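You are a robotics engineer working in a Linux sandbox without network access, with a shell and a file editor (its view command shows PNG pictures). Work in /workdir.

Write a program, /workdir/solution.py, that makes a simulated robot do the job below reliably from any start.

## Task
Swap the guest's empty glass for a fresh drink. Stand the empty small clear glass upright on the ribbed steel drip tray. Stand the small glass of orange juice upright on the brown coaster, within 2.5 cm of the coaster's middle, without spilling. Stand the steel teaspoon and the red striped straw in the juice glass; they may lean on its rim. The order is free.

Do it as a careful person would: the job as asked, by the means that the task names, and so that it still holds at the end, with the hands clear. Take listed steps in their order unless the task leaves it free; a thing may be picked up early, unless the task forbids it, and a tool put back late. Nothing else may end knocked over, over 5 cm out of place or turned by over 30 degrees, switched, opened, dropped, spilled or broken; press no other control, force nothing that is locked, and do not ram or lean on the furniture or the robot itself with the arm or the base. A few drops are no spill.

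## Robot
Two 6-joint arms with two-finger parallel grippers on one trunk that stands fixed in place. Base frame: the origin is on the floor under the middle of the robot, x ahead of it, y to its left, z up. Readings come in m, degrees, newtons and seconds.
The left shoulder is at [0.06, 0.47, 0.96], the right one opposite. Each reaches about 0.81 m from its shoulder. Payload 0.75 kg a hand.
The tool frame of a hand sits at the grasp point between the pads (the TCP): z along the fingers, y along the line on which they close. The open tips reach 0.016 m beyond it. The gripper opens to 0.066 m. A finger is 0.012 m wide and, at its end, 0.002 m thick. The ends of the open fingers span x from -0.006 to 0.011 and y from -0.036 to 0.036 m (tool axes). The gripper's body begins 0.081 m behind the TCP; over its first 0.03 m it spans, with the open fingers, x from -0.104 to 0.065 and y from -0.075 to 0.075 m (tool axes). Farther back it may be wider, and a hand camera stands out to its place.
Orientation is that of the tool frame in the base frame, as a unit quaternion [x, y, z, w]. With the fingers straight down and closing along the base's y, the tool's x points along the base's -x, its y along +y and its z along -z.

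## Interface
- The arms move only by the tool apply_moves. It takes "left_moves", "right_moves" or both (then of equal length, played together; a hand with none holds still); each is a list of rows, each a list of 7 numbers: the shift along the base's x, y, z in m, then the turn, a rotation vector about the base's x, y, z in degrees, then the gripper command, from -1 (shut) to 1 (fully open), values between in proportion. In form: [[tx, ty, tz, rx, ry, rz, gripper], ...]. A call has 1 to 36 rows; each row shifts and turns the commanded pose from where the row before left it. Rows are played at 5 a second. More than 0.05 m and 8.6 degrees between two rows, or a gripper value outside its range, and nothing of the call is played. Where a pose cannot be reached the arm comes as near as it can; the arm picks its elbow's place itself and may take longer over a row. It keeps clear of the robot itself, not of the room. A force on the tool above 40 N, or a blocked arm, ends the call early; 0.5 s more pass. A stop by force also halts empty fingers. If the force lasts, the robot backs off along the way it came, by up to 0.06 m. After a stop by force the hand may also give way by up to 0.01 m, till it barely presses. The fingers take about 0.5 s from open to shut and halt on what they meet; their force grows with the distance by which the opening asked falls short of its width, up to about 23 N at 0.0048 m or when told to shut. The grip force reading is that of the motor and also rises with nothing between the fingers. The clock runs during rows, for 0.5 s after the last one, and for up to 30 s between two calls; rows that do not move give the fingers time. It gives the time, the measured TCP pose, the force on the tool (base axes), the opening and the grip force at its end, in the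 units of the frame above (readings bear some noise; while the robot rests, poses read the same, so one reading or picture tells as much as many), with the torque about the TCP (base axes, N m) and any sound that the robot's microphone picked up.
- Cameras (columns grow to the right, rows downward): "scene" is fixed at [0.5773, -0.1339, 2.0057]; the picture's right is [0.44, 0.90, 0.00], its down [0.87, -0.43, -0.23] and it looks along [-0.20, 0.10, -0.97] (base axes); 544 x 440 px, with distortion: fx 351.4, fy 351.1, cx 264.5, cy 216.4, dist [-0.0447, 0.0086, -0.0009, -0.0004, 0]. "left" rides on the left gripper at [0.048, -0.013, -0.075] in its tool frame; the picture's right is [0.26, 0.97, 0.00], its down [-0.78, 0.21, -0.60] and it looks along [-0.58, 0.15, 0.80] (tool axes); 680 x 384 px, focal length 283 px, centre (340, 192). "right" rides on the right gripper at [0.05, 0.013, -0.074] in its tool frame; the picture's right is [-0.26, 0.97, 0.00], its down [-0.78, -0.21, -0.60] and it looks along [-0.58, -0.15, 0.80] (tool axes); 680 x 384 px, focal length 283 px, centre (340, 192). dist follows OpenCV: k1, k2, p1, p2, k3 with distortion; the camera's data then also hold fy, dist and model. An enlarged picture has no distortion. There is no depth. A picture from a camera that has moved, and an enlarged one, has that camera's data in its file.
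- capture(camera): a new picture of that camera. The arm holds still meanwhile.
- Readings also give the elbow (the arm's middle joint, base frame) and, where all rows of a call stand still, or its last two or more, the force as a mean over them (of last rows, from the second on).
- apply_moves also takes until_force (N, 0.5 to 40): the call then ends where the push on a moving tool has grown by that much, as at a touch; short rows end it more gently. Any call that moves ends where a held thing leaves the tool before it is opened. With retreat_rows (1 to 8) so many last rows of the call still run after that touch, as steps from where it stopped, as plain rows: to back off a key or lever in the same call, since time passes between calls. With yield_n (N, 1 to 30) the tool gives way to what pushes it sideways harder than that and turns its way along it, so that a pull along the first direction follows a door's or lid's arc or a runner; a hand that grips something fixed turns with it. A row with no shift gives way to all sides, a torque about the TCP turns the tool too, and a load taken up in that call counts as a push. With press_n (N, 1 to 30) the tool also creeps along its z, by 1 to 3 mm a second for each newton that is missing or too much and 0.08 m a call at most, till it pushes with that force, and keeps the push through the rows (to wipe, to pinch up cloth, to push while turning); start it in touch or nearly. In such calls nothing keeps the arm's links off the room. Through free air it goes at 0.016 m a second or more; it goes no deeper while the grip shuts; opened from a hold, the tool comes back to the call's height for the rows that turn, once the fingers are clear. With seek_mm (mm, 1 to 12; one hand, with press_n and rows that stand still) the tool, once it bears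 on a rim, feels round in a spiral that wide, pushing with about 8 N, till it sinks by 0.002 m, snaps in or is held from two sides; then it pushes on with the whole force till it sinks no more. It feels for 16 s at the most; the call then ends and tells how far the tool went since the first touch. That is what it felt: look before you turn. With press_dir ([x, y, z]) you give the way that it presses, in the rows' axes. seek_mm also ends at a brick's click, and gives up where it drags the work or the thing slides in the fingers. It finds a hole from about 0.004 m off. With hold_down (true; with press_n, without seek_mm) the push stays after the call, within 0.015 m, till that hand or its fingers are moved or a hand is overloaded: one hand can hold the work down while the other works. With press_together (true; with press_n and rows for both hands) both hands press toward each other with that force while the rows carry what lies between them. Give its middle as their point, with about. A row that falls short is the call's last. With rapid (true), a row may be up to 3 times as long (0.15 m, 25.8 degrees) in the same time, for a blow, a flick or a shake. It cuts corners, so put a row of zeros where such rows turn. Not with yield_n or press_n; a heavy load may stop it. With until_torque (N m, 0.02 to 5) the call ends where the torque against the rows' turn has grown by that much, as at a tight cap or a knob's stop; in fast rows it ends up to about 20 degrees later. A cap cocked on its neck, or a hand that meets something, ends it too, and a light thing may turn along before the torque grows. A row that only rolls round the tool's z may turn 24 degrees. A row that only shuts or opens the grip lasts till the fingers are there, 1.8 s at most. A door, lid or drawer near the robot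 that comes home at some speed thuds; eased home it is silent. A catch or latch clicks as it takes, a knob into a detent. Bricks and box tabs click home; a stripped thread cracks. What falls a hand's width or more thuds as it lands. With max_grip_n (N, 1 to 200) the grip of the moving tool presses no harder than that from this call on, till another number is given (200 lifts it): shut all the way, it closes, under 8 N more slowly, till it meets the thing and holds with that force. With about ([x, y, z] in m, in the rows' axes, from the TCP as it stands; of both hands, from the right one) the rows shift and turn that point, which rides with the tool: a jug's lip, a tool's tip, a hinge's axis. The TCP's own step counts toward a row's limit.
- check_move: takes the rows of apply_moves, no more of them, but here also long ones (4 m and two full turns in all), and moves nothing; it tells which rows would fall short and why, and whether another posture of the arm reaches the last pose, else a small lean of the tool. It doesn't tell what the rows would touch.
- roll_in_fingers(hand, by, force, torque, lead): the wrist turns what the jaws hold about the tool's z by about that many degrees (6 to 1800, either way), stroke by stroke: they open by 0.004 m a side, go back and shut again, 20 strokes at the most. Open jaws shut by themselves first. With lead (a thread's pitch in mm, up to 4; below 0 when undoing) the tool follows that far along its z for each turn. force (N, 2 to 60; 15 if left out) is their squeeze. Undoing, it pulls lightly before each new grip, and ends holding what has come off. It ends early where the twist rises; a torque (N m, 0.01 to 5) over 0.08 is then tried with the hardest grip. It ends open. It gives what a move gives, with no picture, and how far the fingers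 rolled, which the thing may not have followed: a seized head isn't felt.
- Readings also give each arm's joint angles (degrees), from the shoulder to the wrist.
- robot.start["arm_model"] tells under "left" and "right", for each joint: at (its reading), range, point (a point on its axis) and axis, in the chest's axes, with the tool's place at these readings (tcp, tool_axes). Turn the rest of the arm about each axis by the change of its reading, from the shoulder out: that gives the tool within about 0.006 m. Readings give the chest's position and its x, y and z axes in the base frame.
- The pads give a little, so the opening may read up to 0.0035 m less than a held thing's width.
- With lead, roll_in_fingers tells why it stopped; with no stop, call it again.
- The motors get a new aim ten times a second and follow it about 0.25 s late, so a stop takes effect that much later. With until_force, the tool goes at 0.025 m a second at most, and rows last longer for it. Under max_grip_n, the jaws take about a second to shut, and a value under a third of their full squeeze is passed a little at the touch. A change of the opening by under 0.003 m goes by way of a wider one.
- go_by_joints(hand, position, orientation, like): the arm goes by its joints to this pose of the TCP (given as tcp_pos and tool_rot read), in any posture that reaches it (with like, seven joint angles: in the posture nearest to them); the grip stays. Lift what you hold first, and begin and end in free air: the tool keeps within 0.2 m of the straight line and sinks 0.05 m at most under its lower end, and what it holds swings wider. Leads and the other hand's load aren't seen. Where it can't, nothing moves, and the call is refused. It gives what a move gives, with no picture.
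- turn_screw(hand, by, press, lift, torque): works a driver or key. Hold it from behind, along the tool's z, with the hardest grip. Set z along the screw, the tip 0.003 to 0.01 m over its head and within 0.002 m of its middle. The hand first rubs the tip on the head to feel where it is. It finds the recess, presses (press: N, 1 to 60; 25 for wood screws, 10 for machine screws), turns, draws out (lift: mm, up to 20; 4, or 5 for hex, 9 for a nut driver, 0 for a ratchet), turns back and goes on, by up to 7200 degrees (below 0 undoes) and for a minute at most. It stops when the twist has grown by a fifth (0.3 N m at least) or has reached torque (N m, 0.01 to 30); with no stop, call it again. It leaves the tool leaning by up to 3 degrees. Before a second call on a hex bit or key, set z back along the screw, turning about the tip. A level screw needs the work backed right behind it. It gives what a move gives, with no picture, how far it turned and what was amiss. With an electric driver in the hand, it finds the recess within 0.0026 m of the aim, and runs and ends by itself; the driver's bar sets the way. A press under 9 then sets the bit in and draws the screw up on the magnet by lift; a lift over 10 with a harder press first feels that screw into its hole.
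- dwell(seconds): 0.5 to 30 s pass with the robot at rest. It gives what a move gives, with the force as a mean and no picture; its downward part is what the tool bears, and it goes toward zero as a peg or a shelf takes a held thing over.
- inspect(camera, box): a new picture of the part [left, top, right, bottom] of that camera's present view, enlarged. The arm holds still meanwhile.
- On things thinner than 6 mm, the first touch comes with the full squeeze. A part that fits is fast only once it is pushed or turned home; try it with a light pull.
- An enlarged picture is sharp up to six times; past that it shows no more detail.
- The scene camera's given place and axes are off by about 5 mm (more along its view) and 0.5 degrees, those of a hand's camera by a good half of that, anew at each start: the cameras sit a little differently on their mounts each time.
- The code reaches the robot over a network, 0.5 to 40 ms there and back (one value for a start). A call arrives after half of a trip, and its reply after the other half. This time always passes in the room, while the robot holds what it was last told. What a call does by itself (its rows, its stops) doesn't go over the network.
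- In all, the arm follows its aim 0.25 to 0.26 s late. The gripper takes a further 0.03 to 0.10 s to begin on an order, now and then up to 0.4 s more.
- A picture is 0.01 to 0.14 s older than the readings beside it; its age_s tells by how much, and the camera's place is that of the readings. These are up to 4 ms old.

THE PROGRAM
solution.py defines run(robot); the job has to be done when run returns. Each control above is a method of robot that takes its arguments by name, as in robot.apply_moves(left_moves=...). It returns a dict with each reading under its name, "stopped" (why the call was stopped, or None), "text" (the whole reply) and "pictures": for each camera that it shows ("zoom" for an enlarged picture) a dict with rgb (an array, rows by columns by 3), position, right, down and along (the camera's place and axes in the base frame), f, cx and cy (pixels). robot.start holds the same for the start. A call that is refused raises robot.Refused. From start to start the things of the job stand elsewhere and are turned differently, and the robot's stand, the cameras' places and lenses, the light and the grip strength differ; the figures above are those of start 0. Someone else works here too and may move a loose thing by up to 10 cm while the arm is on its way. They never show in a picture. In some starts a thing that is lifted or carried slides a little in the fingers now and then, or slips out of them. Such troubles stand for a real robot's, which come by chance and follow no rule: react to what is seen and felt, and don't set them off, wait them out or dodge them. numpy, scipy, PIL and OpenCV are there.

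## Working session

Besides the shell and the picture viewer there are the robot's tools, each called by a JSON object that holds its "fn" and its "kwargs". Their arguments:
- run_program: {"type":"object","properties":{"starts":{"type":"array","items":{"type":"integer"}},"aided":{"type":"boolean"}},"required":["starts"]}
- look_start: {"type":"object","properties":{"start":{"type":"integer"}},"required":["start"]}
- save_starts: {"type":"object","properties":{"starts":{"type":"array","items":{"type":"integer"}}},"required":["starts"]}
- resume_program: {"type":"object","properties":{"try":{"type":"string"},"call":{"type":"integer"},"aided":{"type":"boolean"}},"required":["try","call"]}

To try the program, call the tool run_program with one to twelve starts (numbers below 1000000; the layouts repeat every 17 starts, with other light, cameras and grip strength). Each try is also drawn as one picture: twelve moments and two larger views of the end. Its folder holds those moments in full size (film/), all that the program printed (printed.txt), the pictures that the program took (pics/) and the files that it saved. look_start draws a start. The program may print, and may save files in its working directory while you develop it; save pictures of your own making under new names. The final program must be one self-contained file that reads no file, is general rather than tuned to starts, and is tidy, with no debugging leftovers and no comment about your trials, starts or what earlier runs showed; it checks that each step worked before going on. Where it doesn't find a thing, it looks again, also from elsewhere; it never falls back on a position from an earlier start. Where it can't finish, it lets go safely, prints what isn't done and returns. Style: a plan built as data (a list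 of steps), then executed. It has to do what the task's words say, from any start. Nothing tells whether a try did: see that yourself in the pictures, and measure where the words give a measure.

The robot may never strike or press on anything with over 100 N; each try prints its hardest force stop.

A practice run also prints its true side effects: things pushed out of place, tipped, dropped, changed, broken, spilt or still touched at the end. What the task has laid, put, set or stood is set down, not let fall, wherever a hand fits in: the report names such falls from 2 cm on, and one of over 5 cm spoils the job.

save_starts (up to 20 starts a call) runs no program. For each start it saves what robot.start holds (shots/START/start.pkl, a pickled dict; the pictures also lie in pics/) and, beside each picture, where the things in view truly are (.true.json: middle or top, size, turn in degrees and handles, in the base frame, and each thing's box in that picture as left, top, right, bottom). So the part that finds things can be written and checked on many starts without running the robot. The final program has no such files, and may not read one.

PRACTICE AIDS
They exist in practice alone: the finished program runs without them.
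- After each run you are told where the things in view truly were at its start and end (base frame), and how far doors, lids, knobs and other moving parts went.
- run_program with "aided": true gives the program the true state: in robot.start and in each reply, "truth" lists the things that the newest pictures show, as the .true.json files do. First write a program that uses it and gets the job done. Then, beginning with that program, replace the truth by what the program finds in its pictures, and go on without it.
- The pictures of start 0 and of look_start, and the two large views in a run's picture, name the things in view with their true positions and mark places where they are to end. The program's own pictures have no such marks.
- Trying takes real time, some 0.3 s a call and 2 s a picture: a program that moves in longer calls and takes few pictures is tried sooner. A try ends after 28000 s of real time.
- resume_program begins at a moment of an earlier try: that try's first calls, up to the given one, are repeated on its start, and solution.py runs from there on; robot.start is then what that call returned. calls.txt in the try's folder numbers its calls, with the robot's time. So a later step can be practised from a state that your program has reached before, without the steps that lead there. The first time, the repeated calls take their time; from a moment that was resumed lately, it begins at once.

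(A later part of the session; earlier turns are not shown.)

```bash
cd /workdir; ls; wc -l src/*.py solution.py; cat build.sh; cat dev/log.py dev/harness.py
```

```text
build.sh
dev
kin0.py
mont.py
n.sh
pics
runs
shots
solution.py
src
start0
truths.py
   357 src/a_base.py
   376 src/b_vision.py
   238 src/c_plan.py
   406 src/d_job.py
  1431 solution.py
  2808 total
#!/bin/bash
cd /workdir; cat src/a_base.py src/b_vision.py src/c_plan.py src/d_job.py $1 dev/harness.py > solution.py; python3 -c "import solution"
def _plain(t): return dict(name=t.name,pos=t.pos.copy(),yaw=t.yaw,standing=t.standing,score=t.score,tilt=t.tilt)
_close=Job.close_up
def close_up(s,thing,reach=.03):
    f=_close(s,thing,reach); tag(kind='close',thing=_plain(thing),found=_plain(f),things={n:_plain(t) for n,t in s.things.items()}); return f
Job.close_up=close_up
_hand=Eyes.hand
def hand(s,arm,points):
    p=_hand(s,arm,points); _REC[0].log[-1][1]['_arm']=(arm.side,arm.pose.pos,arm.pose.rot,arm.width); return p
Eyes.hand=hand
_byh=Eyes.by_hand
def byh(s,arm,t,reach,height=.005,coaster=None):
    f=_byh(s,arm,t,reach,height,coaster); tag(coaster=coaster,kind='near' if height<.004 else 'rod' if t.name in LENGTH else 'glass',thing=_plain(t),found=_plain(f),reach=reach); return f
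Eyes.by_hand=byh
import pickle as _pickle
_NM={'steel drip tray':'tray','coaster':'coaster','teaspoon':'spoon','paper straw':'straw'}
class _Rec:
    def __init__(s,robot): s.r=robot; s.start=robot.start; s.log=[('start',{},robot.start)]; s.Refused=robot.Refused; s.last=robot.start
    def __getattr__(s,n):
        def f(**k):
            r=getattr(s.r,n)(**k); s.log.append((n,k,r)); s.last=r
            if 'time' in r: s.t=r['time']; s.reading=r
            return r
        return f
    t=0; reading=None
_REC=[None]
def _truth(r,prev={}):
    o={}; gl=[]
    for t in r.get('truth',[]):
        if 'centre' in t:
            if t['name']=='small glass': gl.append(t)
            elif t['name'] in _NM: o[_NM[t['name']]]=t
    if len(gl)==2: o['empty'],o['juice']=gl
    return o
def note(text,arm=None,name=None,held=None):
    R=_REC[0]; import re; text=re.sub(r'np.float64|array|name=|standing=False, |, tilt=0.0','',re.sub(r'(\.\d{3})\d+',r'\1',text)); import time; s=f'[{len(R.log)-1} {R.t:.0f}s c{time.process_time():.0f}] {text}'
    if arm is not None:
        s+=f' tcp {arm.pose.pos.round(3).tolist()} miss {((arm.pose.pos-arm.forward(arm.aim).pos)*1e3).round().astype(int).tolist()} w {arm.width*1e3:.1f}'
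    t=_truth(R.last).get(name)
    if t:
        s+=f' | true {t["centre"]} yaw {t["yaw"]} tilt {t["tilt"]} z {t["foot_top_z"]}'
    if held is not None:
        e=arm.pose.to_base(held); d=e[0]-e[1]
        s+=f' | mine {e.mean(0).round(3).tolist()} yaw {np.degrees(angle_of(d)):.0f} el {np.degrees(np.arcsin(-d[2]/np.linalg.norm(d))):.0f} footz {e[0][2]:.3f}'
    open('notes.txt','a').write(s+'\n')
def tag(**k): _REC[0].log[-1][1]['_tag']=k
_run=run
def run(robot):
    _REC[0]=_Rec(robot)
    try: _run(_REC[0])
    finally:
        for n,k,r in _REC[0].log:
            for p in r.get('pictures',{}).values():
                p['png']=cv2.imencode('.png',p['rgb'])[1]; p['rgb']=None
        _pickle.dump(_REC[0].log,open('log.pkl','wb'))
```

```bash
cd /workdir; cat src/a_base.py
```

```text
"""Swap a guest's empty glass for a glass of juice with a teaspoon and a straw in it.

The scene camera finds the things; the hand camera lines the fingers up with them.
The glasses are wider than the gripper opens, so they are pinched by the rim and
carried just above the counter. Spoon and straw are picked up near their upper end
and set into the glass already leaning. Every step is checked and, if need be, redone.
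"""
from collections import Counter
from contextlib import suppress
from dataclasses import dataclass, replace
from functools import cache
from itertools import product

import cv2
import numpy as np
from scipy.spatial.transform import Rotation

rad = np.radians
UP = np.array([0.0, 0.0, 1.0])

# The counter and the things on it (m).
COUNTER = 0.900
GLASS_HEIGHT, GLASS_FLOOR = 0.085, 0.008
RIM_RADIUS, FOOT_RADIUS, WALL_SLOPE = 0.038, 0.028, rad(7)
JUICE_LEVEL, JUICE_RADIUS = 0.045, 0.031
COASTER_RADIUS, COASTER_HEIGHT = 0.050, 0.006
TRAY_SIZE, TRAY_HEIGHT = np.array([0.160, 0.190]), 0.011
LENGTH = {"spoon": 0.140, "straw": 0.197}
AXIS_HEIGHT = {"spoon": 0.006, "straw": 0.003}
STRAW_BANDS = 22
HEIGHT = {"tray": TRAY_HEIGHT, "coaster": COASTER_HEIGHT}

# The arms: shoulder to elbow, elbow to wrist, wrist to TCP (m).
UPPER_ARM, FOREARM, HAND = np.array([0.0595, 0.0, 0.3]), 0.3, 0.2
WRIST_REACH = 0.590
JOINT_LOW = rad([-110, -60, 0, -120, 20, -168])
JOINT_HIGH = rad([110, 66, 150, 120, 120, 168])
JOINT_LAG = rad([0.15, 0.92, 0.45, 0.10, 0.20, 0.05])
FULL_OPENING, FINGERTIP, THINNEST_HOLD = 0.066, 0.016, 0.0006
HAND_CAMERA = np.array([0.05, 0.0, -0.074])


class Trouble(Exception):
    """An attempt at a step has failed."""


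class Blocked(Trouble):
    """A step cannot be begun as things stand."""


# ---------------------------------------------------------------- geometry

def turn(vector):
    return Rotation.from_rotvec(vector).as_matrix()


def turn_vector(matrix):
    return Rotation.from_matrix(matrix).as_rotvec()


def about_y(angle):
    c, s = np.cos(angle), np.sin(angle)
    return np.array([[c, 0.0, s], [0.0, 1.0, 0.0], [-s, 0.0, c]])


def about_z(angle):
    c, s = np.cos(angle), np.sin(angle)
    return np.array([[c, -s, 0.0], [s, c, 0.0], [0.0, 0.0, 1.0]])


def heading(angle):
    return np.array([np.cos(angle), np.sin(angle), 0.0])


def angle_of(vector):
    return float(np.arctan2(vector[1], vector[0]))


def wrap(angle):
    return (angle + np.pi) % (2 * np.pi) - np.pi


def apart(a, b):
    """The level distance between two points."""
    return float(np.hypot(a[0] - b[0], a[1] - b[1]))


def at_height(point, z):
    return np.array([point[0], point[1], z])


def circle(centre, radius, count):
    angles = np.arange(count) * 2 * np.pi / count
    return centre + radius * np.c_[np.cos(angles), np.sin(angles), np.zeros(count)]


def eased(count):
    """Fractions of a way that start and end slowly."""
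    t = np.arange(1, count + 1) / count
    return 0.5 * t + 0.25 * (1 - np.cos(np.pi * t))


@dataclass
class Pose:
    pos: np.ndarray
    rot: np.ndarray

    def shifted(self, shift):
        return Pose(self.pos + shift, self.rot)

    def backed(self, distance):
        return self.shifted(-distance * self.rot[:, 2])

    def turned(self, rotation, pivot):
        return Pose(pivot + rotation @ (self.pos - pivot), rotation @ self.rot)

    def to_base(self, points):
        return points @ self.rot.T + self.pos

    def to_tool(self, points):
        return (points - self.pos) @ self.rot

    def towards(self, other, t):
        step = turn(t * turn_vector(other.rot @ self.rot.T))
        return Pose(self.pos + t * (other.pos - self.pos), step @ self.rot)


@dataclass
class Thing:
    """pos is the middle of its underside, and yaw points to a lying rod's foot (the spoon's bowl).

    A rod that stands in the glass has the glass's pos, and leans towards its yaw.
    tilt is the turn about the TCP by which a hand's readings were off when its camera saw the thing.
    """
    name: str
    pos: np.ndarray
    yaw: float = 0.0
    standing: bool = False
    score: float = 0.0
    tilt: tuple = (0.0, 0.0, 0.0)

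    @property
    def pose(self):
        return Pose(self.pos, about_z(self.yaw))

    def points(self):
        """Points on its outside, for keeping clear of it."""
        if self.standing:
            points = leaning_axis(0.0, LENGTH[self.name], 20)
        elif self.name == "straw":
            points = np.outer(np.linspace(-0.5, 0.5, 25), [LENGTH["straw"], 0, 0]) + 0.006 * UP
        elif self.name == "spoon":
            handle = np.outer(np.linspace(-0.5, 0.5, 18), [LENGTH["spoon"], 0, 0])
            points = np.vstack([handle, circle(np.array([0.047, 0, 0]), 0.015, 10)]) + 0.012 * UP
        elif self.name == "coaster":
            points = np.vstack([circle(COASTER_HEIGHT * UP, COASTER_RADIUS * k, 24) for k in (0.5, 1)])
        elif self.name == "tray":
            points = np.array(list(product(*np.linspace(-TRAY_SIZE / 2, TRAY_SIZE / 2, 11).T, [TRAY_HEIGHT])))
        else:
            points = np.vstack([circle(k * GLASS_HEIGHT * UP, FOOT_RADIUS + k * (RIM_RADIUS - FOOT_RADIUS), 20)
                                for k in np.linspace(0, 1, 6)])
        return self.pose.to_base(points)

    def inset(self, point):
        """How far within the edge of this tray or coaster the point lies."""
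        if self.name == "tray":
            return float((TRAY_SIZE / 2 - abs(self.pose.to_tool(point)[:2])).min())
        return COASTER_RADIUS - apart(self.pos, point)


def leaning_axis(first, last, count, foot=-0.022):
    """Points of a rod that rests in a glass and leans on its rim, by their distance from the rod's foot."""
    lean = np.arctan2(RIM_RADIUS - 0.005 - foot, GLASS_HEIGHT - GLASS_FLOOR)
    return np.array([foot, 0, GLASS_FLOOR]) + np.outer(np.linspace(first, last, count), about_y(lean) @ UP)


def hand_boxes(opening):
    """The hand as boxes in the tool frame: their low corners and their high corners."""
    boxes = [((-0.104, -0.035, -0.150), (0.0, 0.035, -0.081)),
             ((-0.035, -0.078, -0.125), (0.035, 0.078, -0.075)),
             ((0.0, -0.030, -0.125), (0.070, 0.030, -0.070)),
             ((-0.040, -0.040, -0.240), (0.040, 0.040, -0.125))]
    stations = [0.0, 0.008, 0.018, 0.030, 0.045, 0.092]
    for near, far in zip(stations, stations[1:]):
        wide, outer = min(0.006 + 0.33 * far, 0.032), opening / 2 + 0.002 + 0.42 * far
        for low, high in ((opening / 2, outer), (-outer, -opening / 2)):
            boxes.append(((-wide, low, FINGERTIP - far), (wide, high, FINGERTIP - near)))
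    return np.array(boxes).transpose(1, 0, 2)


def clearance(pose, boxes, points):
    """The least distance from the hand at this pose to any of the points."""
    local = pose.to_tool(points)
    local = local[np.linalg.norm(local + 0.1 * UP, axis=1) < 0.25][:, None]
    if not len(local):
        return 0.1
    outside = np.maximum(np.maximum(boxes[0] - local, local - boxes[1]), 0)
    return min(0.1, float(np.sqrt((outside ** 2).sum(axis=2).min())))


def lowest(pose, boxes):
    """The height of the boxes' lowest corner."""
    return float(pose.pos[2] + np.minimum(boxes[0] * pose.rot[2], boxes[1] * pose.rot[2]).sum(axis=1).min())


def gap(a, b):
    return float(np.sqrt(((a[:, None] - b) ** 2).sum(axis=2).min())) if len(a) and len(b) else 1.0


# ---------------------------------------------------------------- the arms

class Arm:
    """One arm: its kinematics, and moves that make up for its joints' lag and sag."""

    def __init__(self, robot, side):
        self.robot, self.side = robot, side
        self.shoulder = np.array(robot.start["chest position"]) + robot.start["arm_model"][side]["point"][1]
        self.read(robot.start)
        self.command = self.pose
        self.aim = self.joints
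        self.trend = np.zeros(6)
        self.trim_pos, self.trim_rot = np.zeros(3), np.zeros(3)
        self.opening = FULL_OPENING
        self.parked = False
        self.failed_grips = Counter()

    def read(self, reply):
        self.pose = Pose(np.array(reply[self.side + "_tcp_pos"]),
                         Rotation.from_quat(reply[self.side + "_tool_rot"]).as_matrix())
        self.joints = self.inverse(self.pose)
        self.width = reply[self.side + "_gripper_width"]
        self.push = reply[self.side + "_wrist_force"][2]

    def bearing(self, point):
        return angle_of(point - self.shoulder)

    def forward(self, q):
        upper = about_z(q[0]) @ about_y(q[1])
        fore = upper @ about_y(q[2])
        rot = fore @ about_z(q[3]) @ about_y(q[4]) @ about_z(q[5])
        return Pose(self.shoulder + upper @ UPPER_ARM + FOREARM * fore[:, 2] + HAND * rot[:, 2], rot)

    def wrist(self, pose):
        return pose.pos - HAND * pose.rot[:, 2] - self.shoulder

    def inverse(self, pose):
        w, upper, offset = self.wrist(pose), np.linalg.norm(UPPER_ARM), np.arctan2(UPPER_ARM[0], UPPER_ARM[2])
        bend = np.arccos(np.clip((w @ w - upper ** 2 - FOREARM ** 2) / (2 * upper * FOREARM), -1, 1))
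        lean = (np.arctan2(np.hypot(w[0], w[1]), w[2])
                - np.arctan2(FOREARM * np.sin(bend), upper + FOREARM * np.cos(bend)))
        m = (about_z(angle_of(w)) @ about_y(lean + bend)).T @ pose.rot
        return np.array([angle_of(w), lean - offset, bend + offset, np.arctan2(m[1, 2], m[0, 2]),
                         np.arccos(np.clip(m[2, 2], -1, 1)), np.arctan2(m[2, 1], -m[2, 0])])

    def strain(self, *poses):
        """How near the poses come to the arm's limits: 0 is easy, infinity out of reach."""
        worst = 0.0
        for pose in poses:
            spare = WRIST_REACH - np.linalg.norm(self.wrist(pose))
            if spare < 0:
                return np.inf
            q = self.inverse(pose)
            room = np.minimum(q - JOINT_LOW, JOINT_HIGH - q).min()
            if room < 0:
                return np.inf
            worst = max(worst, 4 * max(0, 1 - spare / 0.04) ** 2 + max(0, 1 - room / rad(20)) ** 2 + 0.3 * q[3] ** 2)
        return worst

    def raised(self, pose, rise):
        """The pose so much higher, drawn in as far as the arm's length demands."""
        w = self.wrist(pose) + rise * UP
        out, most = np.hypot(w[0], w[1]), np.sqrt(max((WRIST_REACH - 0.015) ** 2 - w[2] ** 2, 0.01))
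        return pose.shifted(rise * UP + min(0.0, most - out) * heading(angle_of(w)))

    def follow(self, path, opening=None, rest=0, free=True):
        """Go through joint positions. In free air, what is missed at the end trims later commands."""
        if opening is not None:
            self.opening = opening
        if free and len(path):
            self.aim = self.joints
        commands = [self.command]
        for q in path:
            self.trend = np.clip(self.trend + (q - self.aim) / rad(0.12), -1, 1)
            self.aim = q
            ahead = self.forward(q + JOINT_LAG * self.trend)
            ahead, last = Pose(ahead.pos + self.trim_pos, turn(self.trim_rot) @ ahead.rot), commands[-1]
            parts = int(max(np.linalg.norm(ahead.pos - last.pos) / 0.048,
                            np.linalg.norm(turn_vector(ahead.rot @ last.rot.T)) / rad(8.4))) + 1
            commands += [last.towards(ahead, (k + 1) / parts) for k in range(parts)]
        commands += [commands[-1]] * rest
        grip = float(np.clip(2 * self.opening / FULL_OPENING - 1, -1, 1))
        rows = [[*map(float, b.pos - a.pos), *map(float, np.degrees(turn_vector(b.rot @ a.rot.T))), grip]
                for a, b in zip(commands, commands[1:])]
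        self.parked = False
        for first in range(0, len(rows), 36):
            try:
                reply = self.robot.apply_moves(**{self.side + "_moves": rows[first:first + 36]})
            except self.robot.Refused as refusal:
                raise Trouble(f"the {self.side} arm refused a move: {refusal}") from refusal
            self.read(reply)
            self.command = commands[min(first + 36, len(rows))]
            if reply["stopped"]:
                self.command, self.aim, self.trend = self.pose, self.joints, np.zeros(6)
                self.trim_pos, self.trim_rot = np.zeros(3), np.zeros(3)
                raise Trouble(f"the {self.side} arm stopped: {reply['stopped']}")
        if free and len(path):
            wanted = self.forward(self.aim)
            self.trim_pos = np.clip(self.trim_pos + 0.7 * (wanted.pos - self.pose.pos), -0.03, 0.03)
            self.trim_rot = np.clip(self.trim_rot + 0.7 * turn_vector(wanted.rot @ self.pose.rot.T), -0.08, 0.08)

    def line_path(self, start, end, speed=0.12):
        turning = np.linalg.norm(turn_vector(end.rot @ start.rot.T))
        count = int(max(np.linalg.norm(end.pos - start.pos) / (0.2 * speed), turning / rad(40 * speed))) + 1
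        return [self.inverse(start.towards(end, t)) for t in eased(count)]

    def swing_path(self, start, end, speed=0.2):
        a, b = self.inverse(start), self.inverse(end)
        count = int(np.linalg.norm((b - a) * [2, 2, 1.4, 1, 1, 1]) / rad(40 * speed)) + 1
        return [a + t * (b - a) for t in eased(count)]

    def line(self, pose, speed=0.12, **options):
        self.follow(self.line_path(self.forward(self.aim), pose, speed), **options)

    def settle(self, tolerance=0.002):
        """Take up what is still missing to the pose last asked for."""
        for _ in range(3):
            if np.linalg.norm(self.forward(self.aim).pos - self.pose.pos) > tolerance:
                self.follow([self.aim], rest=1)

    def grip(self, opening):
        self.follow([], opening=opening, rest=2)

    def holds(self):
        return self.opening == 0 and self.width > THINNEST_HOLD

    def touch_down(self, pose, above, below, push=-np.inf):
        """Sink from above the pose in small steps till the hand stalls with that push."""
        self.line(pose.shifted(above * UP), speed=0.06)
        self.settle()
        missed = self.pose.pos[2] - self.forward(self.aim).pos[2]
        for height in np.arange(above - 0.004, -below, -0.004):
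            self.follow([self.inverse(pose.shifted(height * UP))], free=False)
            behind = self.pose.pos[2] - (pose.pos[2] + height) - missed
            if behind > (0.0045 if self.push > push else 0.014):
                break
        self.aim = self.joints

    def set_down(self, pose, above, below, opening):
        """Touch down, take the push off and let go."""
        self.touch_down(pose, above, below)
        self.trend = np.zeros(6)
        self.follow([self.aim], free=False)
        for _ in range(2):
            if self.push > 5:
                self.trim_pos = self.trim_pos + 0.003 * UP
                self.follow([self.aim], free=False)
        self.grip(opening)
```

```bash
cd /workdir; cat src/b_vision.py
```

```text
# ---------------------------------------------------------------- seeing

UNSEEN_FIT = 0.2
COUNTER_TINT = np.array([1.0, 0.79, 1.16])


def project(picture, points):
    rays = points - picture["position"]
    depth = np.maximum(rays @ picture["along"], 0.004)
    return np.stack([picture["cx"] + picture["f"] * (rays @ picture["right"]) / depth,
                     picture["cy"] + picture["f"] * (rays @ picture["down"]) / depth], axis=-1)


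def ramp(value, low, high):
    return np.clip((value - low) / (high - low), 0, 1)


def geometric_mean(scores):
    return np.prod(scores, axis=0) ** (1 / len(scores))


def span(reach, step):
    return step * np.arange(-round(reach / step), round(reach / step) + 1)


def unhidden(picture, hidden):
    """1 for the pixels that lie outside the outlines of all these sets of points, else 0."""
    clear = np.ones(picture["rgb"].shape[:2], np.float32)
    for corners in hidden:
        cv2.fillConvexPoly(clear, cv2.convexHull(project(picture, corners).astype(np.int32)), 0)
    return clear


def colour_balance(picture):
    """The gains for red, green and blue that take a camera's colour cast out of its picture of the counter."""
    points = np.array(list(product(np.arange(0.38, 0.62, 0.01), np.arange(-0.45, 0.5, 0.01), [COUNTER])))
    columns, rows = project(picture, points).astype(int).clip(0, np.array(picture["rgb"].shape[1::-1]) - 1).T
    colour = np.median(cv2.blur(picture["rgb"].astype(np.float32), (5, 5))[rows, columns], axis=0) + 4
    return (COUNTER_TINT * colour[0] / colour).astype(np.float32)


class View:
    """Layers that tell how well each cell of a picture fits a colour, or hold the doubled angle of an edge in it.

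    Edges that run along the ribs' direction, if one is given, are levelled out.
    """

    def __init__(self, rgb, seen, cell, ribs=None):
        self.cell, self.seen = cell, cv2.erode(seen, np.ones((5, 5)), borderValue=0)
        self.rgb = self.blur(rgb.astype(np.float32), 0.0004)
        self.layers = {name: layer * self.seen for name, layer in {**self.colours(), **self.edges(ribs)}.items()}

    def blur(self, layer, width):
        return cv2.GaussianBlur(layer, (0, 0), width / self.cell)

    def colours(self):
        r, g, b = np.moveaxis(self.rgb, 2, 0) + 4
        green, blue = g / r, b / r
        glare = 0.2 * ramp(r, 245, 258)
        orange = ramp(blue - glare, 0.32, 0.18) * ramp(green, 0.33, 0.42) * ramp(r, 25, 45)
        cork = ramp(blue, 0.2, 0.35) * ramp(blue, 0.95, 0.8) * ramp(green, 0.9, 0.82) * ramp(green, 0.45, 0.55)
        spot = cv2.getStructuringElement(cv2.MORPH_ELLIPSE, (2 * round(0.004 / self.cell) + 1,) * 2)
        red_spots = cv2.morphologyEx(np.log((r + 8) / (g + 8)), cv2.MORPH_TOPHAT, spot)
        stripes = np.minimum(1, 3 * self.blur(ramp(red_spots, 0.12, 0.3), 0.0015))
        bands = red_spots / (cv2.dilate(red_spots, spot) + 0.05)
        return {"orange": orange, "cork": cork, "stripes": stripes, "bands": bands}

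    def slopes(self, layer):
        return np.array([cv2.Scharr(layer, -1, *order, scale=0.001 / 32 / self.cell) for order in ((0, 1), (1, 0))])

    def slopes_on_ribs(self, layer, ribs):
        """The slopes that the ribs do not explain, taken from the ribs' flat tops rather than their jagged edges."""
        plain = np.median([cv2.warpAffine(layer, np.array([[1, 0, y], [0, 1, x]]), layer.shape[:2],
                                          borderMode=cv2.BORDER_REPLICATE)
                           for x, y, _ in np.outer(span(0.009, 0.003), heading(ribs)) / self.cell], axis=0)
        return self.slopes(layer - plain) / (0.55 + 55 * self.blur((self.slopes(plain) ** 2).sum(axis=0), 0.0005))

    def edges(self, ribs):
        bright = np.log(self.rgb + 15)
        dx, dy = self.slopes(bright) if ribs is None else self.slopes_on_ribs(bright, ribs)
        along, across, power = (self.blur(part.sum(axis=2), 0.0008)
                                for part in (dx * dx - dy * dy, 2 * dx * dy, dx * dx + dy * dy))
        noise = 1.5 * np.median(power[self.seen > 0]) if self.seen.any() else 0.0
        around = 0.5 * (power + self.blur(power, 0.003)) + noise
        glitter = self.blur(np.sqrt(power), 0.0015)
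        return {"edge": (along + 1j * across) / (around + 0.001), "glitter": glitter / (glitter + 0.15)}

    def compare(self, earlier):
        """Add a layer for what has changed since an earlier view of the same place."""
        change = np.log((self.rgb + 15) / (earlier.rgb + 15))
        change = abs(change - np.median(change[self.seen > 0], axis=0)).max(axis=2)
        self.layers["new"] = self.seen * ramp(self.blur(change, 0.001), 0.08, 0.2)


class TopView(View):
    """A picture redrawn as if taken from above, true to scale at the height of its centre."""

    def __init__(self, picture, centre, half, cell, hidden=(), ribs=None):
        self.eye, self.centre, self.middle = np.array(picture["position"]), centre, int(half / cell)
        x, y = np.mgrid[-self.middle:self.middle + 1, -self.middle:self.middle + 1] * cell
        pixels = project(picture, centre + np.dstack([x, y, 0 * x])).astype(np.float32)
        super().__init__(cv2.remap(picture["rgb"], pixels, None, cv2.INTER_LINEAR, borderMode=cv2.BORDER_REPLICATE),
                         cv2.remap(unhidden(picture, hidden), pixels, None, cv2.INTER_NEAREST), cell, ribs)

    def spread(self, heights):
        """How much larger things at these heights are drawn."""
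        return (self.eye[2] - self.centre[2]) / np.maximum(self.eye[2] - heights, 0.01)

    def flatten(self, points):
        return self.eye + (points - self.eye) * self.spread(points[..., 2:])

    def match(self, part, pose, shifts):
        """How well a part of a shape fits at the pose, shifted by each pair of the shifts along x and y."""
        points, weights, layer = pose.to_base(part.points), part.weights, self.layers[part.layer]
        if part.tangents is not None:
            ways = self.flatten(pose.to_base(part.points + 0.01 * part.tangents)) - self.flatten(points)
            weights = -weights * np.exp(-2j * np.arctan2(ways[:, 1], ways[:, 0]))
        cells = (self.flatten(points) - self.centre)[:, :2, None] + self.spread(points[:, 2, None, None]) * shifts
        cells = np.clip(np.rint(cells / self.cell).astype(np.int32) + self.middle, 0, 2 * self.middle)
        cells = cells[:, 0, :, None] * len(layer) + cells[:, 1, None, :]
        found = np.tensordot(weights.astype(layer.dtype), layer.take(cells), 1).real
        wanted = part.weights.clip(0).astype(np.float32)
        unseen = wanted.sum() - np.tensordot(wanted, self.seen.take(cells), 1)
        return np.maximum((found + UNSEEN_FIT * unseen) / wanted.sum(), 0.01)

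    def fit(self, thing, shape, shifts, yaws):
        """The thing shifted and turned to where its shape fits best."""
        best = replace(thing, score=0.0)
        for yaw in thing.yaw + yaws:
            scores = geometric_mean([self.match(part, Pose(thing.pos, about_z(yaw)), shifts) for part in shape])
            row, column = np.unravel_index(scores.argmax(), scores.shape)
            if scores[row, column] > best.score:
                best = replace(thing, pos=thing.pos + [shifts[row], shifts[column], 0], yaw=wrap(yaw),
                               score=float(scores[row, column]))
        return best

    def locate(self, thing, shape, reach):
        """The thing where its shape fits best, within so much of its place and turned any way."""
        turning = np.pi if thing.standing else SYMMETRY.get(thing.name, 0.0) / 2
        rough = self.fit(thing, shape, span(reach, 0.002 if reach < 0.1 else 0.003), span(turning, rad(4)))
        return self.fit(rough, shape, span(0.004, 0.001), span(min(turning, rad(3)), rad(1)))


class NearView(View):
    """A hand's picture as it is, of a thing so near that its shape changes with every shift.

    A guess is six numbers: a shift along the thing's own axes, a tilt of the view about the TCP, and a yaw of the thing.
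    """

    def __init__(self, picture, centre, tcp, hidden):
        self.picture, self.tcp = picture, tcp
        super().__init__(picture["rgb"], unhidden(picture, hidden),
                         np.linalg.norm(centre - picture["position"]) / picture["f"])

    def match(self, part, pose, guesses):
        """How well a part of a shape fits at the pose, changed by each of the guesses."""
        tilts, yaws = (turn(guesses[:, 3:] * axes).transpose(0, 2, 1) for axes in ([1, 1, 0], [0, 0, 1]))

        def pixels(points):
            placed = pose.to_base((points + guesses[:, None, :3]) @ yaws)
            return project(self.picture, (placed - self.tcp) @ tilts + self.tcp)

        places, weights = pixels(part.points), part.weights
        if part.tangents is not None:
            ways = (pixels(part.points + 0.002 * part.tangents) - places) @ [1j, 1]
            weights = -weights * ways.conj() / ways
        columns, rows = np.rint(places).astype(int).clip(0, np.array(self.seen.shape[::-1]) - 1).T
        wanted = part.weights.clip(0)
        found = weights * self.layers[part.layer][rows, columns].T
        found = found.real.sum(axis=1) if part.wave is None else abs(found @ part.wave)
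        return np.maximum((found + UNSEEN_FIT * wanted @ (1 - self.seen[rows, columns])) / wanted.sum(), 0.01)

    def locate(self, thing, shape, spread):
        """The thing where its shape fits best: many guesses, of which the better ones are varied less and less."""
        dice, steps = np.random.default_rng(0), 0.2 * np.minimum(spread, [0.006] * 3 + [1] * 3)
        guesses = spread * dice.standard_normal((10000, 6))
        for keep in (400, 300, 200, 150, 100, 80, 60, 50, 40, 30, 30, 1):
            scores = geometric_mean([self.match(part, thing.pose, guesses) for part in shape])
            best = np.argsort(-scores * (1 - 0.01 * ((guesses / spread) ** 2).sum(axis=1)))[:keep]
            kept = guesses[best]
            one, other = dice.choice(kept, (2, 4, keep))
            guesses = np.vstack([kept, *(kept + (one - other) * dice.random((4, keep, 1))),
                                 *(kept + steps * dice.standard_normal((5, keep, 6)) ** 3)])
        shift, tilt, yaw = kept[0, :3], (*kept[0, 3:5], 0.0), thing.yaw + kept[0, 5]
        return replace(thing, pos=thing.pos + about_z(yaw) @ shift, yaw=yaw, tilt=tilt, score=float(scores[best[0]]))


@dataclass
class Part:
    """Points of a shape at which a layer is to be found, or (weight below 0) not to be.

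    With tangents, edges are to run that way. With a wave, the layer is to rise and fall with it, in any phase.
    """
    layer: str
    points: np.ndarray
    weights: np.ndarray
    tangents: np.ndarray = None
    wave: np.ndarray = None


def patch(layer, inside, outside):
    weights = np.r_[np.full(len(inside), 1 / len(inside)), np.full(len(outside), -0.7 / len(outside))]
    return Part(layer, np.vstack([inside, outside]), weights)


def outline(layer, curves, weights=None):
    counts = [len(curve) for curve in curves]
    return Part(layer, np.vstack(curves), np.repeat(weights or [1.0] * len(curves), counts),
                np.vstack([np.gradient(curve, axis=0) for curve in curves]))


def mirrored(curve):
    return [curve, curve * [1, -1, 1]]


def spoon_shape():
    x = np.linspace(-0.064, 0.018, 15)
    side = np.c_[x, np.interp(x, [-0.04, 0.018], [0.004, 0.002]),
                 np.interp(x, [-0.064, -0.045, 0.0], [0.002, 0.004, 0.012])]
    end = circle(np.array([-0.0655, 0.0, 0.002]), 0.004, 12)[4:9]
    beyond = np.linspace([-0.075, 0.004, 0.002], [-0.085, 0.004, 0.002], 3)
    middle, radii = np.array([0.0475, 0.0, 0.008]), np.array([0.0222, 0.014, 0.0])
    normals = circle(0 * UP, 1.0, 28)[np.r_[-13:14]] * radii
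    bowl = normals * radii / np.linalg.norm(normals, axis=1, keepdims=True)
    hollow = np.vstack([circle(0 * UP, 0.55, 10), circle(0 * UP, 0.2, 4)]) * radii
    around = circle(0 * UP, 1.0, 16)[np.r_[-6:7]] * (radii + 0.008)
    return [outline("edge", [*mirrored(side[3:]), *mirrored(side[:3]), end, *mirrored(beyond)], [1, 1, 2, 2, 2, -2, -2]),
            outline("edge", [middle + bowl]), patch("glitter", middle + hollow, middle + around)]


def upside_down(shape):
    return [replace(part, points=0.016 * UP + part.points * [1, 1, -1],
                    tangents=None if part.tangents is None else part.tangents * [1, 1, -1]) for part in shape]


def straw_shape():
    axis = np.linspace([-0.096, 0, 0.003], [0.096, 0, 0.003], 33)
    beyond = np.linspace([0.102, 0, 0.003], [0.116, 0, 0.003], 6)
    return [patch("stripes", axis, np.vstack([beyond, beyond * [-1, 1, 1], *mirrored(axis[::3] + [0, 0.01, 0])]))]


def straw_from_near():
    """The straw's evenly spaced bands, which tell how far off it is and how it slopes, and where its sides end."""
    turns = (np.arange(4 * STRAW_BANDS) + 0.5) / 4
    back = np.outer(turns / STRAW_BANDS - 0.5, [LENGTH["straw"], 0, 0]) + 0.006 * UP
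    sides = [side * [end, 1, 1] for first, last in ((0.08, 0.098), (0.101, 0.119)) for end in (1, -1)
             for side in mirrored(np.linspace([first, 0.003, 0.003], [last, 0.003, 0.003], 7))]
    return [Part("bands", back, np.ones(len(turns)), wave=np.pi * np.exp(2j * np.pi * turns)),
            outline("edge", sides, [1] * 4 + [-0.7] * 4)]


def tray_shape():
    (a, b), z = TRAY_SIZE / 2, TRAY_HEIGHT
    ribs = [np.linspace([x, 0.014 - b, z], [x, b - 0.014, z], 4) for x in np.linspace(0.008 - a, a - 0.008, 15)]
    return [outline("edge", ribs), outline("edge", mirrored(np.linspace([-a, b - 0.003, z], [a, b - 0.003, z], 12)))]


def coaster_shape():
    top = COASTER_HEIGHT * UP
    return [patch("cork", circle(top, COASTER_RADIUS - 0.005, 32), circle(top, COASTER_RADIUS + 0.005, 32)),
            outline("edge", [circle(top, COASTER_RADIUS, 48)])]


def juice_shape():
    top = JUICE_LEVEL * UP
    inside = np.vstack([circle(top, 0.9 * JUICE_RADIUS, 20), circle(top, 0.55 * JUICE_RADIUS, 8)])
    return [patch("orange", inside, circle(top, JUICE_RADIUS + 0.005, 20)),
            outline("edge", [circle(top, JUICE_RADIUS, 40)])]


def glass_shape(sight, foot_weight):
    """The rim, the foot, and the flanks as they stand out to an eye that lies so far from the foot."""
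    above_apex = sight[2] * np.tan(WALL_SLOPE) + FOOT_RADIUS
    aside = np.arccos(min(1.0, above_apex / np.hypot(sight[0], sight[1])))
    flanks = [np.linspace(FOOT_RADIUS * way, RIM_RADIUS * way + GLASS_HEIGHT * UP, 2 + int(10 * aside))
              for way in (heading(angle_of(sight) + aside), heading(angle_of(sight) - aside))]
    return [outline("edge", [circle(GLASS_HEIGHT * UP, RIM_RADIUS - 0.0005, 56), *flanks,
                             circle(0.004 * UP, FOOT_RADIUS - 0.001, 20)], [1, 1, 1, foot_weight])]


def juice_from_aside(sight):
    """The juice's surface, of which only the far edge stands out against something that is not orange."""
    far = circle(0 * UP, 1.0, 32)[np.r_[-8:9]] @ about_z(angle_of(-sight)).T
    top = JUICE_LEVEL * UP
    return [patch("orange", np.vstack([top + (JUICE_RADIUS - 0.003) * far, circle(top, 0.55 * JUICE_RADIUS, 8)]),
                  top + (JUICE_RADIUS + 0.004) * far)]


def leaning_shape(name, foot):
    """What a rod adds to the picture of the juice: from where it comes out, all along it, and up to its top."""
    length = LENGTH[name]
    lower, shaft, top, beyond = (leaning_axis(*stretch, 10, foot) for stretch in (
        (0.048, 0.07), (0.07, length), (length - 0.03, length), (length + 0.02, length + 0.05)))
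    aside = np.array([0, 0.012, 0])
    return [patch("new", lower, np.vstack(mirrored(lower + aside))), patch("new", shaft, np.vstack(mirrored(shaft + aside))),
            patch("new", top, np.vstack([*mirrored(top + aside), beyond]))]


SHAPES = {"juice": juice_shape, "coaster": coaster_shape, "tray": tray_shape, "spoon": spoon_shape, "straw": straw_shape}
SYMMETRY = {"spoon": rad(360), "straw": rad(180), "tray": rad(180)}
LEVEL = {"tray": TRAY_HEIGHT, "coaster": COASTER_HEIGHT, "juice": JUICE_LEVEL, "empty": GLASS_HEIGHT, **AXIS_HEIGHT}
EXTENT = {"tray": 0.13, "coaster": 0.06, "juice": 0.06, "empty": 0.07, "straw": 0.12, "spoon": 0.09}
LEAST_SCORE = {"tray": 0.55, "coaster": 0.55, "juice": 0.45, "empty": 0.35, "straw": 0.6, "spoon": 0.44}
LEAST_EMPTY_ON = {"coaster": 0.24, "tray": 0.21}
LEAST_BY_HAND = {"juice": 0.42, "empty": 0.42, "straw": 0.55, "spoon": 0.48}
LEAST_LEANING = 0.62


class Eyes:
    """Takes enlarged pictures, and finds things in them."""

    def __init__(self, robot, arms):
        self.robot = robot
        self.first_pose = {arm.side: arm.pose for arm in arms}
        self.balance = colour_balance(robot.start["pictures"]["scene"])

    def enlarge(self, camera, points):
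        """A picture of the part of the camera's view that would have shown the points at the start."""
        whole = self.robot.start["pictures"][camera]
        size = np.array(whole["rgb"].shape[1::-1])
        pixels = project(whole, points).clip(0, size)
        low, high = pixels.min(axis=0), pixels.max(axis=0)
        half = size / 2 * max(((high - low) / size).max(), 1 / 8)
        middle = np.clip((low + high) / 2, half, size - half)
        box = [round(value) for value in np.r_[middle - half, middle + half]]
        return self.robot.inspect(camera=camera, box=box)["pictures"]["zoom"]

    def scene(self, centre, radius):
        picture = self.enlarge("scene", circle(centre, radius, 12))
        return {**picture, "rgb": picture["rgb"] * self.balance}

    def hand(self, arm, points):
        return self.enlarge(arm.side, self.first_pose[arm.side].to_base(arm.pose.to_tool(points)))

    @staticmethod
    def behind(arm, body=False):
        """The corners of the boxes that the fingers fill, or the whole hand."""
        low, high = hand_boxes(arm.width)[:, 0 if body else 4:]
        return [arm.pose.to_base(np.array(list(product(*zip(a, b))))) for a, b in zip(low, high)]

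    @staticmethod
    def spot(picture, thing, reach, hidden=(), ribs=None):
        """The thing's best place within reach of where it is supposed, turned any way."""
        view = TopView(picture, thing.pos + LEVEL[thing.name] * UP, reach + EXTENT[thing.name],
                       0.0007 if reach < 0.1 else 0.001, hidden, ribs)
        shape = SHAPES[thing.name]() if thing.name in SHAPES else glass_shape(view.eye - thing.pos, 2)
        return view.locate(thing, shape, reach)

    def glass_from_above(self, glass):
        return self.scene(glass.pos + GLASS_HEIGHT * UP, 0.13)

    def leaning(self, name, glass, before):
        """The rod as it leans in the glass, told from a picture taken before it was put in; or None."""
        view, earlier = (TopView(picture, glass.pos + JUICE_LEVEL * UP, 0.17, 0.0008)
                         for picture in (self.glass_from_above(glass), before))
        view.compare(earlier)
        fits = (view.locate(Thing(name, glass.pos, standing=True), leaning_shape(name, foot), 0.008)
                for foot in (-0.022, -0.011, 0.0, 0.011))
        return next((replace(rod, pos=glass.pos) for rod in fits if rod.score > LEAST_LEANING), None)

    def by_hand(self, arm, thing, reach, height=0.005, coaster=None):
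        """The thing as this hand's camera sees it, about so far from its supposed place and height.

        coaster is the way from the thing to a coaster under it, whose edge must not be taken for a rim.
        """
        picture = self.hand(arm, np.vstack([circle(point, 0.028, 8) for point in thing.points()]))
        sight = picture["position"] - thing.pos
        shapes = {"empty": [glass_shape(sight, 1)], "juice": [glass_shape(sight, 1) + juice_from_aside(sight)],
                  "spoon": [spoon_shape(), upside_down(spoon_shape())],
                  "straw": [straw_shape() + straw_from_near()]}[thing.name]
        if coaster is not None:
            shapes[0].append(outline("edge", [circle(at_height(coaster, 0.0), COASTER_RADIUS, 48)]))
        spread = np.array([reach / 2, reach / 2, height, *rad([3, 3, 5 if thing.name in LENGTH else 0.1])])
        view = NearView(picture, thing.pos + LEVEL[thing.name] * UP, arm.pose.pos, self.behind(arm))
        return max((view.locate(thing, shape, spread) for shape in shapes), key=lambda seen: seen.score)
```

```bash
cd /workdir; cat src/c_plan.py
```

```text
# ---------------------------------------------------------------- planning

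BITE = 0.018
GLASS_OPENING, ROD_OPENING = 0.046, 0.030
CARRY_HEIGHT = 0.028
GRIP_FROM_FOOT = {"spoon": 0.096, "straw": 0.160}
LEAN = {"spoon": rad(20), "straw": rad(27)}


def rim_pose(foot, facing, side, tilt):
    """The pinch on a glass's rim, to the left (side 1) or right (-1) of the way the hand faces.

    Tilted fingers are drawn back, so that they still bear on the glass where it is widest.
    """
    rot = about_z(facing) @ turn([-side * WALL_SLOPE, 0, 0]) @ about_y(np.pi - tilt)
    rim = foot + GLASS_HEIGHT * UP + side * (RIM_RADIUS - 0.001) * heading(facing + np.pi / 2)
    return Pose(rim - 0.4 * (BITE + FINGERTIP) * np.tan(tilt) * heading(facing), rot).backed(-BITE)


def over_glass(grasp):
    return grasp.backed(BITE + FINGERTIP - 0.028 / grasp.rot[2, 2])


def lookout(arm, foot, facing, tilt, obstacles):
    """A pose over the glass from which the hand camera sees its whole rim."""
    pose = Pose(foot + GLASS_HEIGHT * UP, about_z(facing) @ about_y(np.pi - min(tilt, rad(20)))).backed(0.035)
    poses = [arm.raised(pose, rise) for rise in np.arange(0.012, 0.14, 0.015)]
    return next((pose for pose in poses if clearance(pose, hand_boxes(FULL_OPENING), obstacles) > 0.02), poses[-1])


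def crowding(poses, boxes, points, least=0.008, ample=0.035):
    """A cost for coming near the points; infinite where the hand would not pass."""
    room = min(clearance(pose, boxes, points) for pose in poses)
    return np.inf if room < least else 3 * max(0.0, 1 - room / ample) ** 2


@dataclass
class GlassMove:
    cost: float
    arm: Arm
    side: int
    tilt: float
    facing_from: float
    facing_to: float
    goal: np.ndarray


def pinches(arms, foot, obstacles):
    """For each arm, side and tilt: the cost of pinching a glass that stands there, and the way to face it."""
    boxes, found = hand_boxes(GLASS_OPENING), {}
    for arm, side, tilt in product(arms, (1, -1), rad([10, 20, 28, 36, 44])):
        best = np.inf, 0.0
        for swivel in rad([0, 20, -20, 45, -45, 70, -70]):
            facing = arm.bearing(foot) + swivel
            grasp = rim_pose(foot, facing, side, tilt)
            poses = grasp, grasp.shifted(CARRY_HEIGHT * UP), over_glass(grasp)
            cost = arm.strain(*poses) + 0.5 * abs(swivel) + 1.5 * tilt ** 2 + 0.5 * arm.failed_grips[side, tilt]
            if cost < best[0]:
                best = min(best, (cost + crowding(poses, boxes, obstacles), facing))
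        found[arm, side, tilt] = best
    return found


def plan_glass_move(arms, start, goal, obstacles, spots):
    """The easiest move that takes a glass to the goal, or to a spot from which another move does."""
    def move(first, second, end):
        return min((GlassMove(first[way][0] + second[way][0], *way, first[way][1], second[way][1], end) for way in first),
                   key=lambda option: option.cost)

    at_start, at_goal = pinches(arms, start, obstacles), pinches(arms, goal, obstacles)
    best = move(at_start, at_goal, goal)
    if best.cost > 3:
        for spot in sorted(spots, key=lambda spot: abs(spot.pos[1]) + spot.pos[0])[:12]:
            at_spot = pinches(arms, spot.pos, obstacles)
            first = move(at_start, at_spot, spot.pos)
            first.cost += move(at_spot, at_goal, goal).cost + 1
            best = min(best, first, key=lambda option: option.cost)
    return best


def carry_poses(grasp, final, held_foot, obstacles):
    """Poses that take a held glass low over the counter, round what stands in its way."""
    start, goal = grasp.to_base(held_foot), final.to_base(held_foot)
    swivel = turn_vector(final.rot @ grasp.rot.T)[2]
    tall = obstacles[obstacles[:, 2] > COUNTER + 0.02]
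    sideways = heading(angle_of(goal - start) + np.pi / 2)
    boxes, routes = hand_boxes(0.0), []
    for bulge, hop in [(b, 0) for b in (0, 0.03, -0.03, 0.06, -0.06, 0.1, -0.1, 0.14, -0.14)] + [(0, 0.09)]:
        if bulge * sideways[0] < -0.035:
            continue
        poses, room = [], 0.1
        for t in eased(int((apart(start, goal) + abs(bulge) + 2 * hop + 0.1 * abs(swivel)) / 0.016) + 2):
            foot = at_height(start + t * (goal - start), goal[2] + CARRY_HEIGHT)
            foot += np.sin(np.pi * t) * bulge * sideways + min(1, 3 * np.sin(np.pi * t)) * hop * UP
            poses.append(grasp.turned(about_z(t * swivel), start).shifted(foot - start))
            room = min(room, clearance(poses[-1], boxes, tall), gap(Thing("glass", foot).points(), tall))
        routes.append((30 * max(0, 0.03 - room) + abs(bulge) + 5 * hop, poses))
    return min(routes, key=lambda route: route[0])[1]


@dataclass(frozen=True)
class RodGrip:
    """How a lying rod is taken: the fingers point towards its foot by pitch, and lean sideways by roll."""
    arm: Arm
    name: str
    reverse: bool
    flip: bool
    pitch: float
    roll: float
    from_foot: float

    def ends(self, rod):
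        """The rod's foot and top."""
        half = heading(rod.yaw + np.pi * self.reverse) * LENGTH[self.name] / 2
        middle = rod.pos + AXIS_HEIGHT[self.name] * UP
        return np.array([middle + half, middle - half])

    def pose(self, rod):
        """The hand with its fingertips on the counter, either side of the rod."""
        foot, top = self.ends(rod)
        rot = (about_z(angle_of(foot - top)) @ turn([self.roll, 0, 0])
               @ about_y(np.pi - self.pitch) @ about_z(np.pi * self.flip))
        pose = Pose(foot + (top - foot) * self.from_foot / LENGTH[self.name], rot).backed(FINGERTIP - 0.003)
        tip = FINGERTIP * rot[2, 2] - 0.006 * abs(rot[2, 0]) - 0.004 * abs(rot[2, 1])
        return Pose(at_height(pose.pos, rod.pos[2] - tip), rot)

    def held(self, rod):
        """The rod's foot and top in the tool frame."""
        return self.pose(rod).to_tool(self.ends(rod))

    def hover(self, rod):
        """The hand over the rod, far enough along it for the hand camera to see both its ends."""
        pose = self.pose(rod).backed(0.035).shifted(0.008 * UP)
        eye, sight, way = pose.to_base(HAND_CAMERA), pose.rot @ about_y(rad(-11)) @ UP, heading(angle_of(pose.rot[:, 0]))
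        seen_from = eye + sight * (rod.pos[2] - eye[2]) / sight[2]
        return pose.shifted(max(0.0, ((self.ends(rod) - seen_from) @ way).max()) * way)

    def cost(self, rod, obstacles):
        poses = self.pose(rod), self.hover(rod)
        cost = self.arm.strain(*poses) + 50 * self.roll ** 2 + 1.5 * self.pitch ** 2 + 0.5 * self.flip
        if lowest(poses[0], hand_boxes(0.0)[:, :4]) < rod.pos[2] + 0.012:
            return np.inf
        if np.isfinite(cost):
            cost += 2 * (abs(self.pitch) > rad(40)) + 0.3 * self.arm.failed_grips[self]
            cost += crowding(poses, hand_boxes(ROD_OPENING), obstacles, least=0.002, ample=0.015)
            cost += crowding(poses[1:], hand_boxes(FULL_OPENING), obstacles)
        return cost


def rod_grips(arms, rod, obstacles, places, most_roll=21):
    """For each way in which the rod can lie in a hand, the cheapest grip and its cost."""
    found = []
    for arm, reverse, flip, pitch, from_foot in product(
            arms, (False, True) if rod.name == "straw" else (False,), (False, True),
            rad([-45, -35, -25, -15, 0, 10, 20, 30, 45]), places):
        grips = [RodGrip(arm, rod.name, reverse, flip, pitch, roll, from_foot) for roll in rad(span(most_roll, 7))]
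        cost, grip = min(((grip.cost(rod, obstacles), grip) for grip in grips), key=lambda pair: pair[0])
        if np.isfinite(cost):
            found.append((cost, grip))
    return sorted(found, key=lambda pair: pair[0])


def leaning_turn(name, held, towards, spin):
    """The hand's orientation at which the held rod leans in that direction, spun so far about itself."""
    down = -np.cos(LEAN[name]) * UP - np.sin(LEAN[name]) * heading(towards)
    own = (held[0] - held[1]) / np.linalg.norm(held[0] - held[1])
    axis = np.cross(own, down)
    return turn(spin * down) @ turn(axis / np.linalg.norm(axis) * np.arccos(np.clip(own @ down, -1, 1)))


def insertion_poses(rot, held, glass):
    """The hand, turned so, with the held rod's foot over the glass, and with it on the glass's floor."""
    foot, top = held @ rot.T @ turn(glass.tilt)
    aside = at_height(foot - top, 0.0) / (top - foot)[2] * (GLASS_HEIGHT - GLASS_FLOOR) / 3
    return [Pose(glass.pos + place - foot, rot)
            for place in ((GLASS_HEIGHT + 0.022) * UP, (GLASS_FLOOR + 0.008) * UP + aside)]


def plan_insertion(arm, name, held, glass, obstacles, neighbour):
    """The cost of the best way to set the held rod into the glass, and the hand's orientation in it.

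    neighbour is the direction in which another rod leans there already, or None.
    """
    if apart(arm.shoulder, glass.pos) > WRIST_REACH + HAND:
        return np.inf, None
    options = []
    for towards, spin in product(rad(np.arange(0, 360, 20)), rad(np.arange(0, 360, 15))):
        poses = insertion_poses(leaning_turn(name, held, towards, spin), held, glass)
        cost = arm.strain(*poses) + 1.5 * (1 + poses[0].rot[2, 2]) ** 2
        if neighbour is not None:
            cost += 1.5 * (abs(wrap(towards - neighbour)) - rad(70)) ** 2
        if np.isfinite(cost):
            options.append((cost, poses))
    boxes, best = hand_boxes(0.024), (np.inf, None)
    for cost, poses in sorted(options, key=lambda option: option[0]):
        if cost >= best[0]:
            break
        if lowest(poses[1], boxes) > COUNTER + 0.025:
            cost += crowding(poses + [poses[1].backed(0.03)], boxes, obstacles, least=0.004, ample=0.018)
            if cost < best[0]:
                best = cost, poses[0].rot
    return best


def plan_rod(arms, rod, glass, obstacles, neighbour):
    """The cost, the grip and the hand's last orientation with which the rod goes into the glass most easily."""
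    best = np.inf, None, None
    for cost, grip in rod_grips(arms, rod, obstacles, [GRIP_FROM_FOOT[rod.name]]):
        if cost < best[0] and grip.pitch >= 0 and not grip.flip:
            later, rot = plan_insertion(grip.arm, rod.name, grip.held(rod), glass, obstacles, neighbour)
            if cost + later < best[0]:
                best = cost + later, grip, rot
    return best


def plan_relay(arms, rod, glass, obstacles, neighbour, spots):
    """A grip, and a place to lay the rod from where it is easily taken to the glass."""
    along = LENGTH[rod.name] * np.array([0.55, 0.68, 0.42, 0.85])
    firsts = rod_grips(arms, rod, obstacles, along[:2]) or rod_grips(arms, rod, obstacles, along, most_roll=35)
    seconds = []
    for arm, pitch in product(arms, rad([10, 20, 30])):
        grip = RodGrip(arm, rod.name, False, False, pitch, 0.0, GRIP_FROM_FOOT[rod.name])
        seconds.append((min(plan_insertion(arm, rod.name, grip.held(rod), glass, obstacles, neighbour)[0], 8.0), grip))
    places = []
    for spot in spots:
        cost = min(later + grip.cost(spot, obstacles) for later, grip in seconds)
        if np.isfinite(cost):
            cost += 3 * max(0.0, 1 - gap(spot.points(), obstacles) / 0.06) + 2 * apart(spot.pos, rod.pos)
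            places.append((cost, spot))
    best = np.inf, None, None
    for cost, spot in sorted(places, key=lambda pair: pair[0]):
        for first, grip in firsts[:16]:
            if cost + first < best[0]:
                laid = replace(spot, yaw=spot.yaw + np.pi * grip.reverse)
                total = cost + first + 0.5 * grip.cost(laid, obstacles)
                if total < best[0]:
                    best = total, grip, laid
    return best
```

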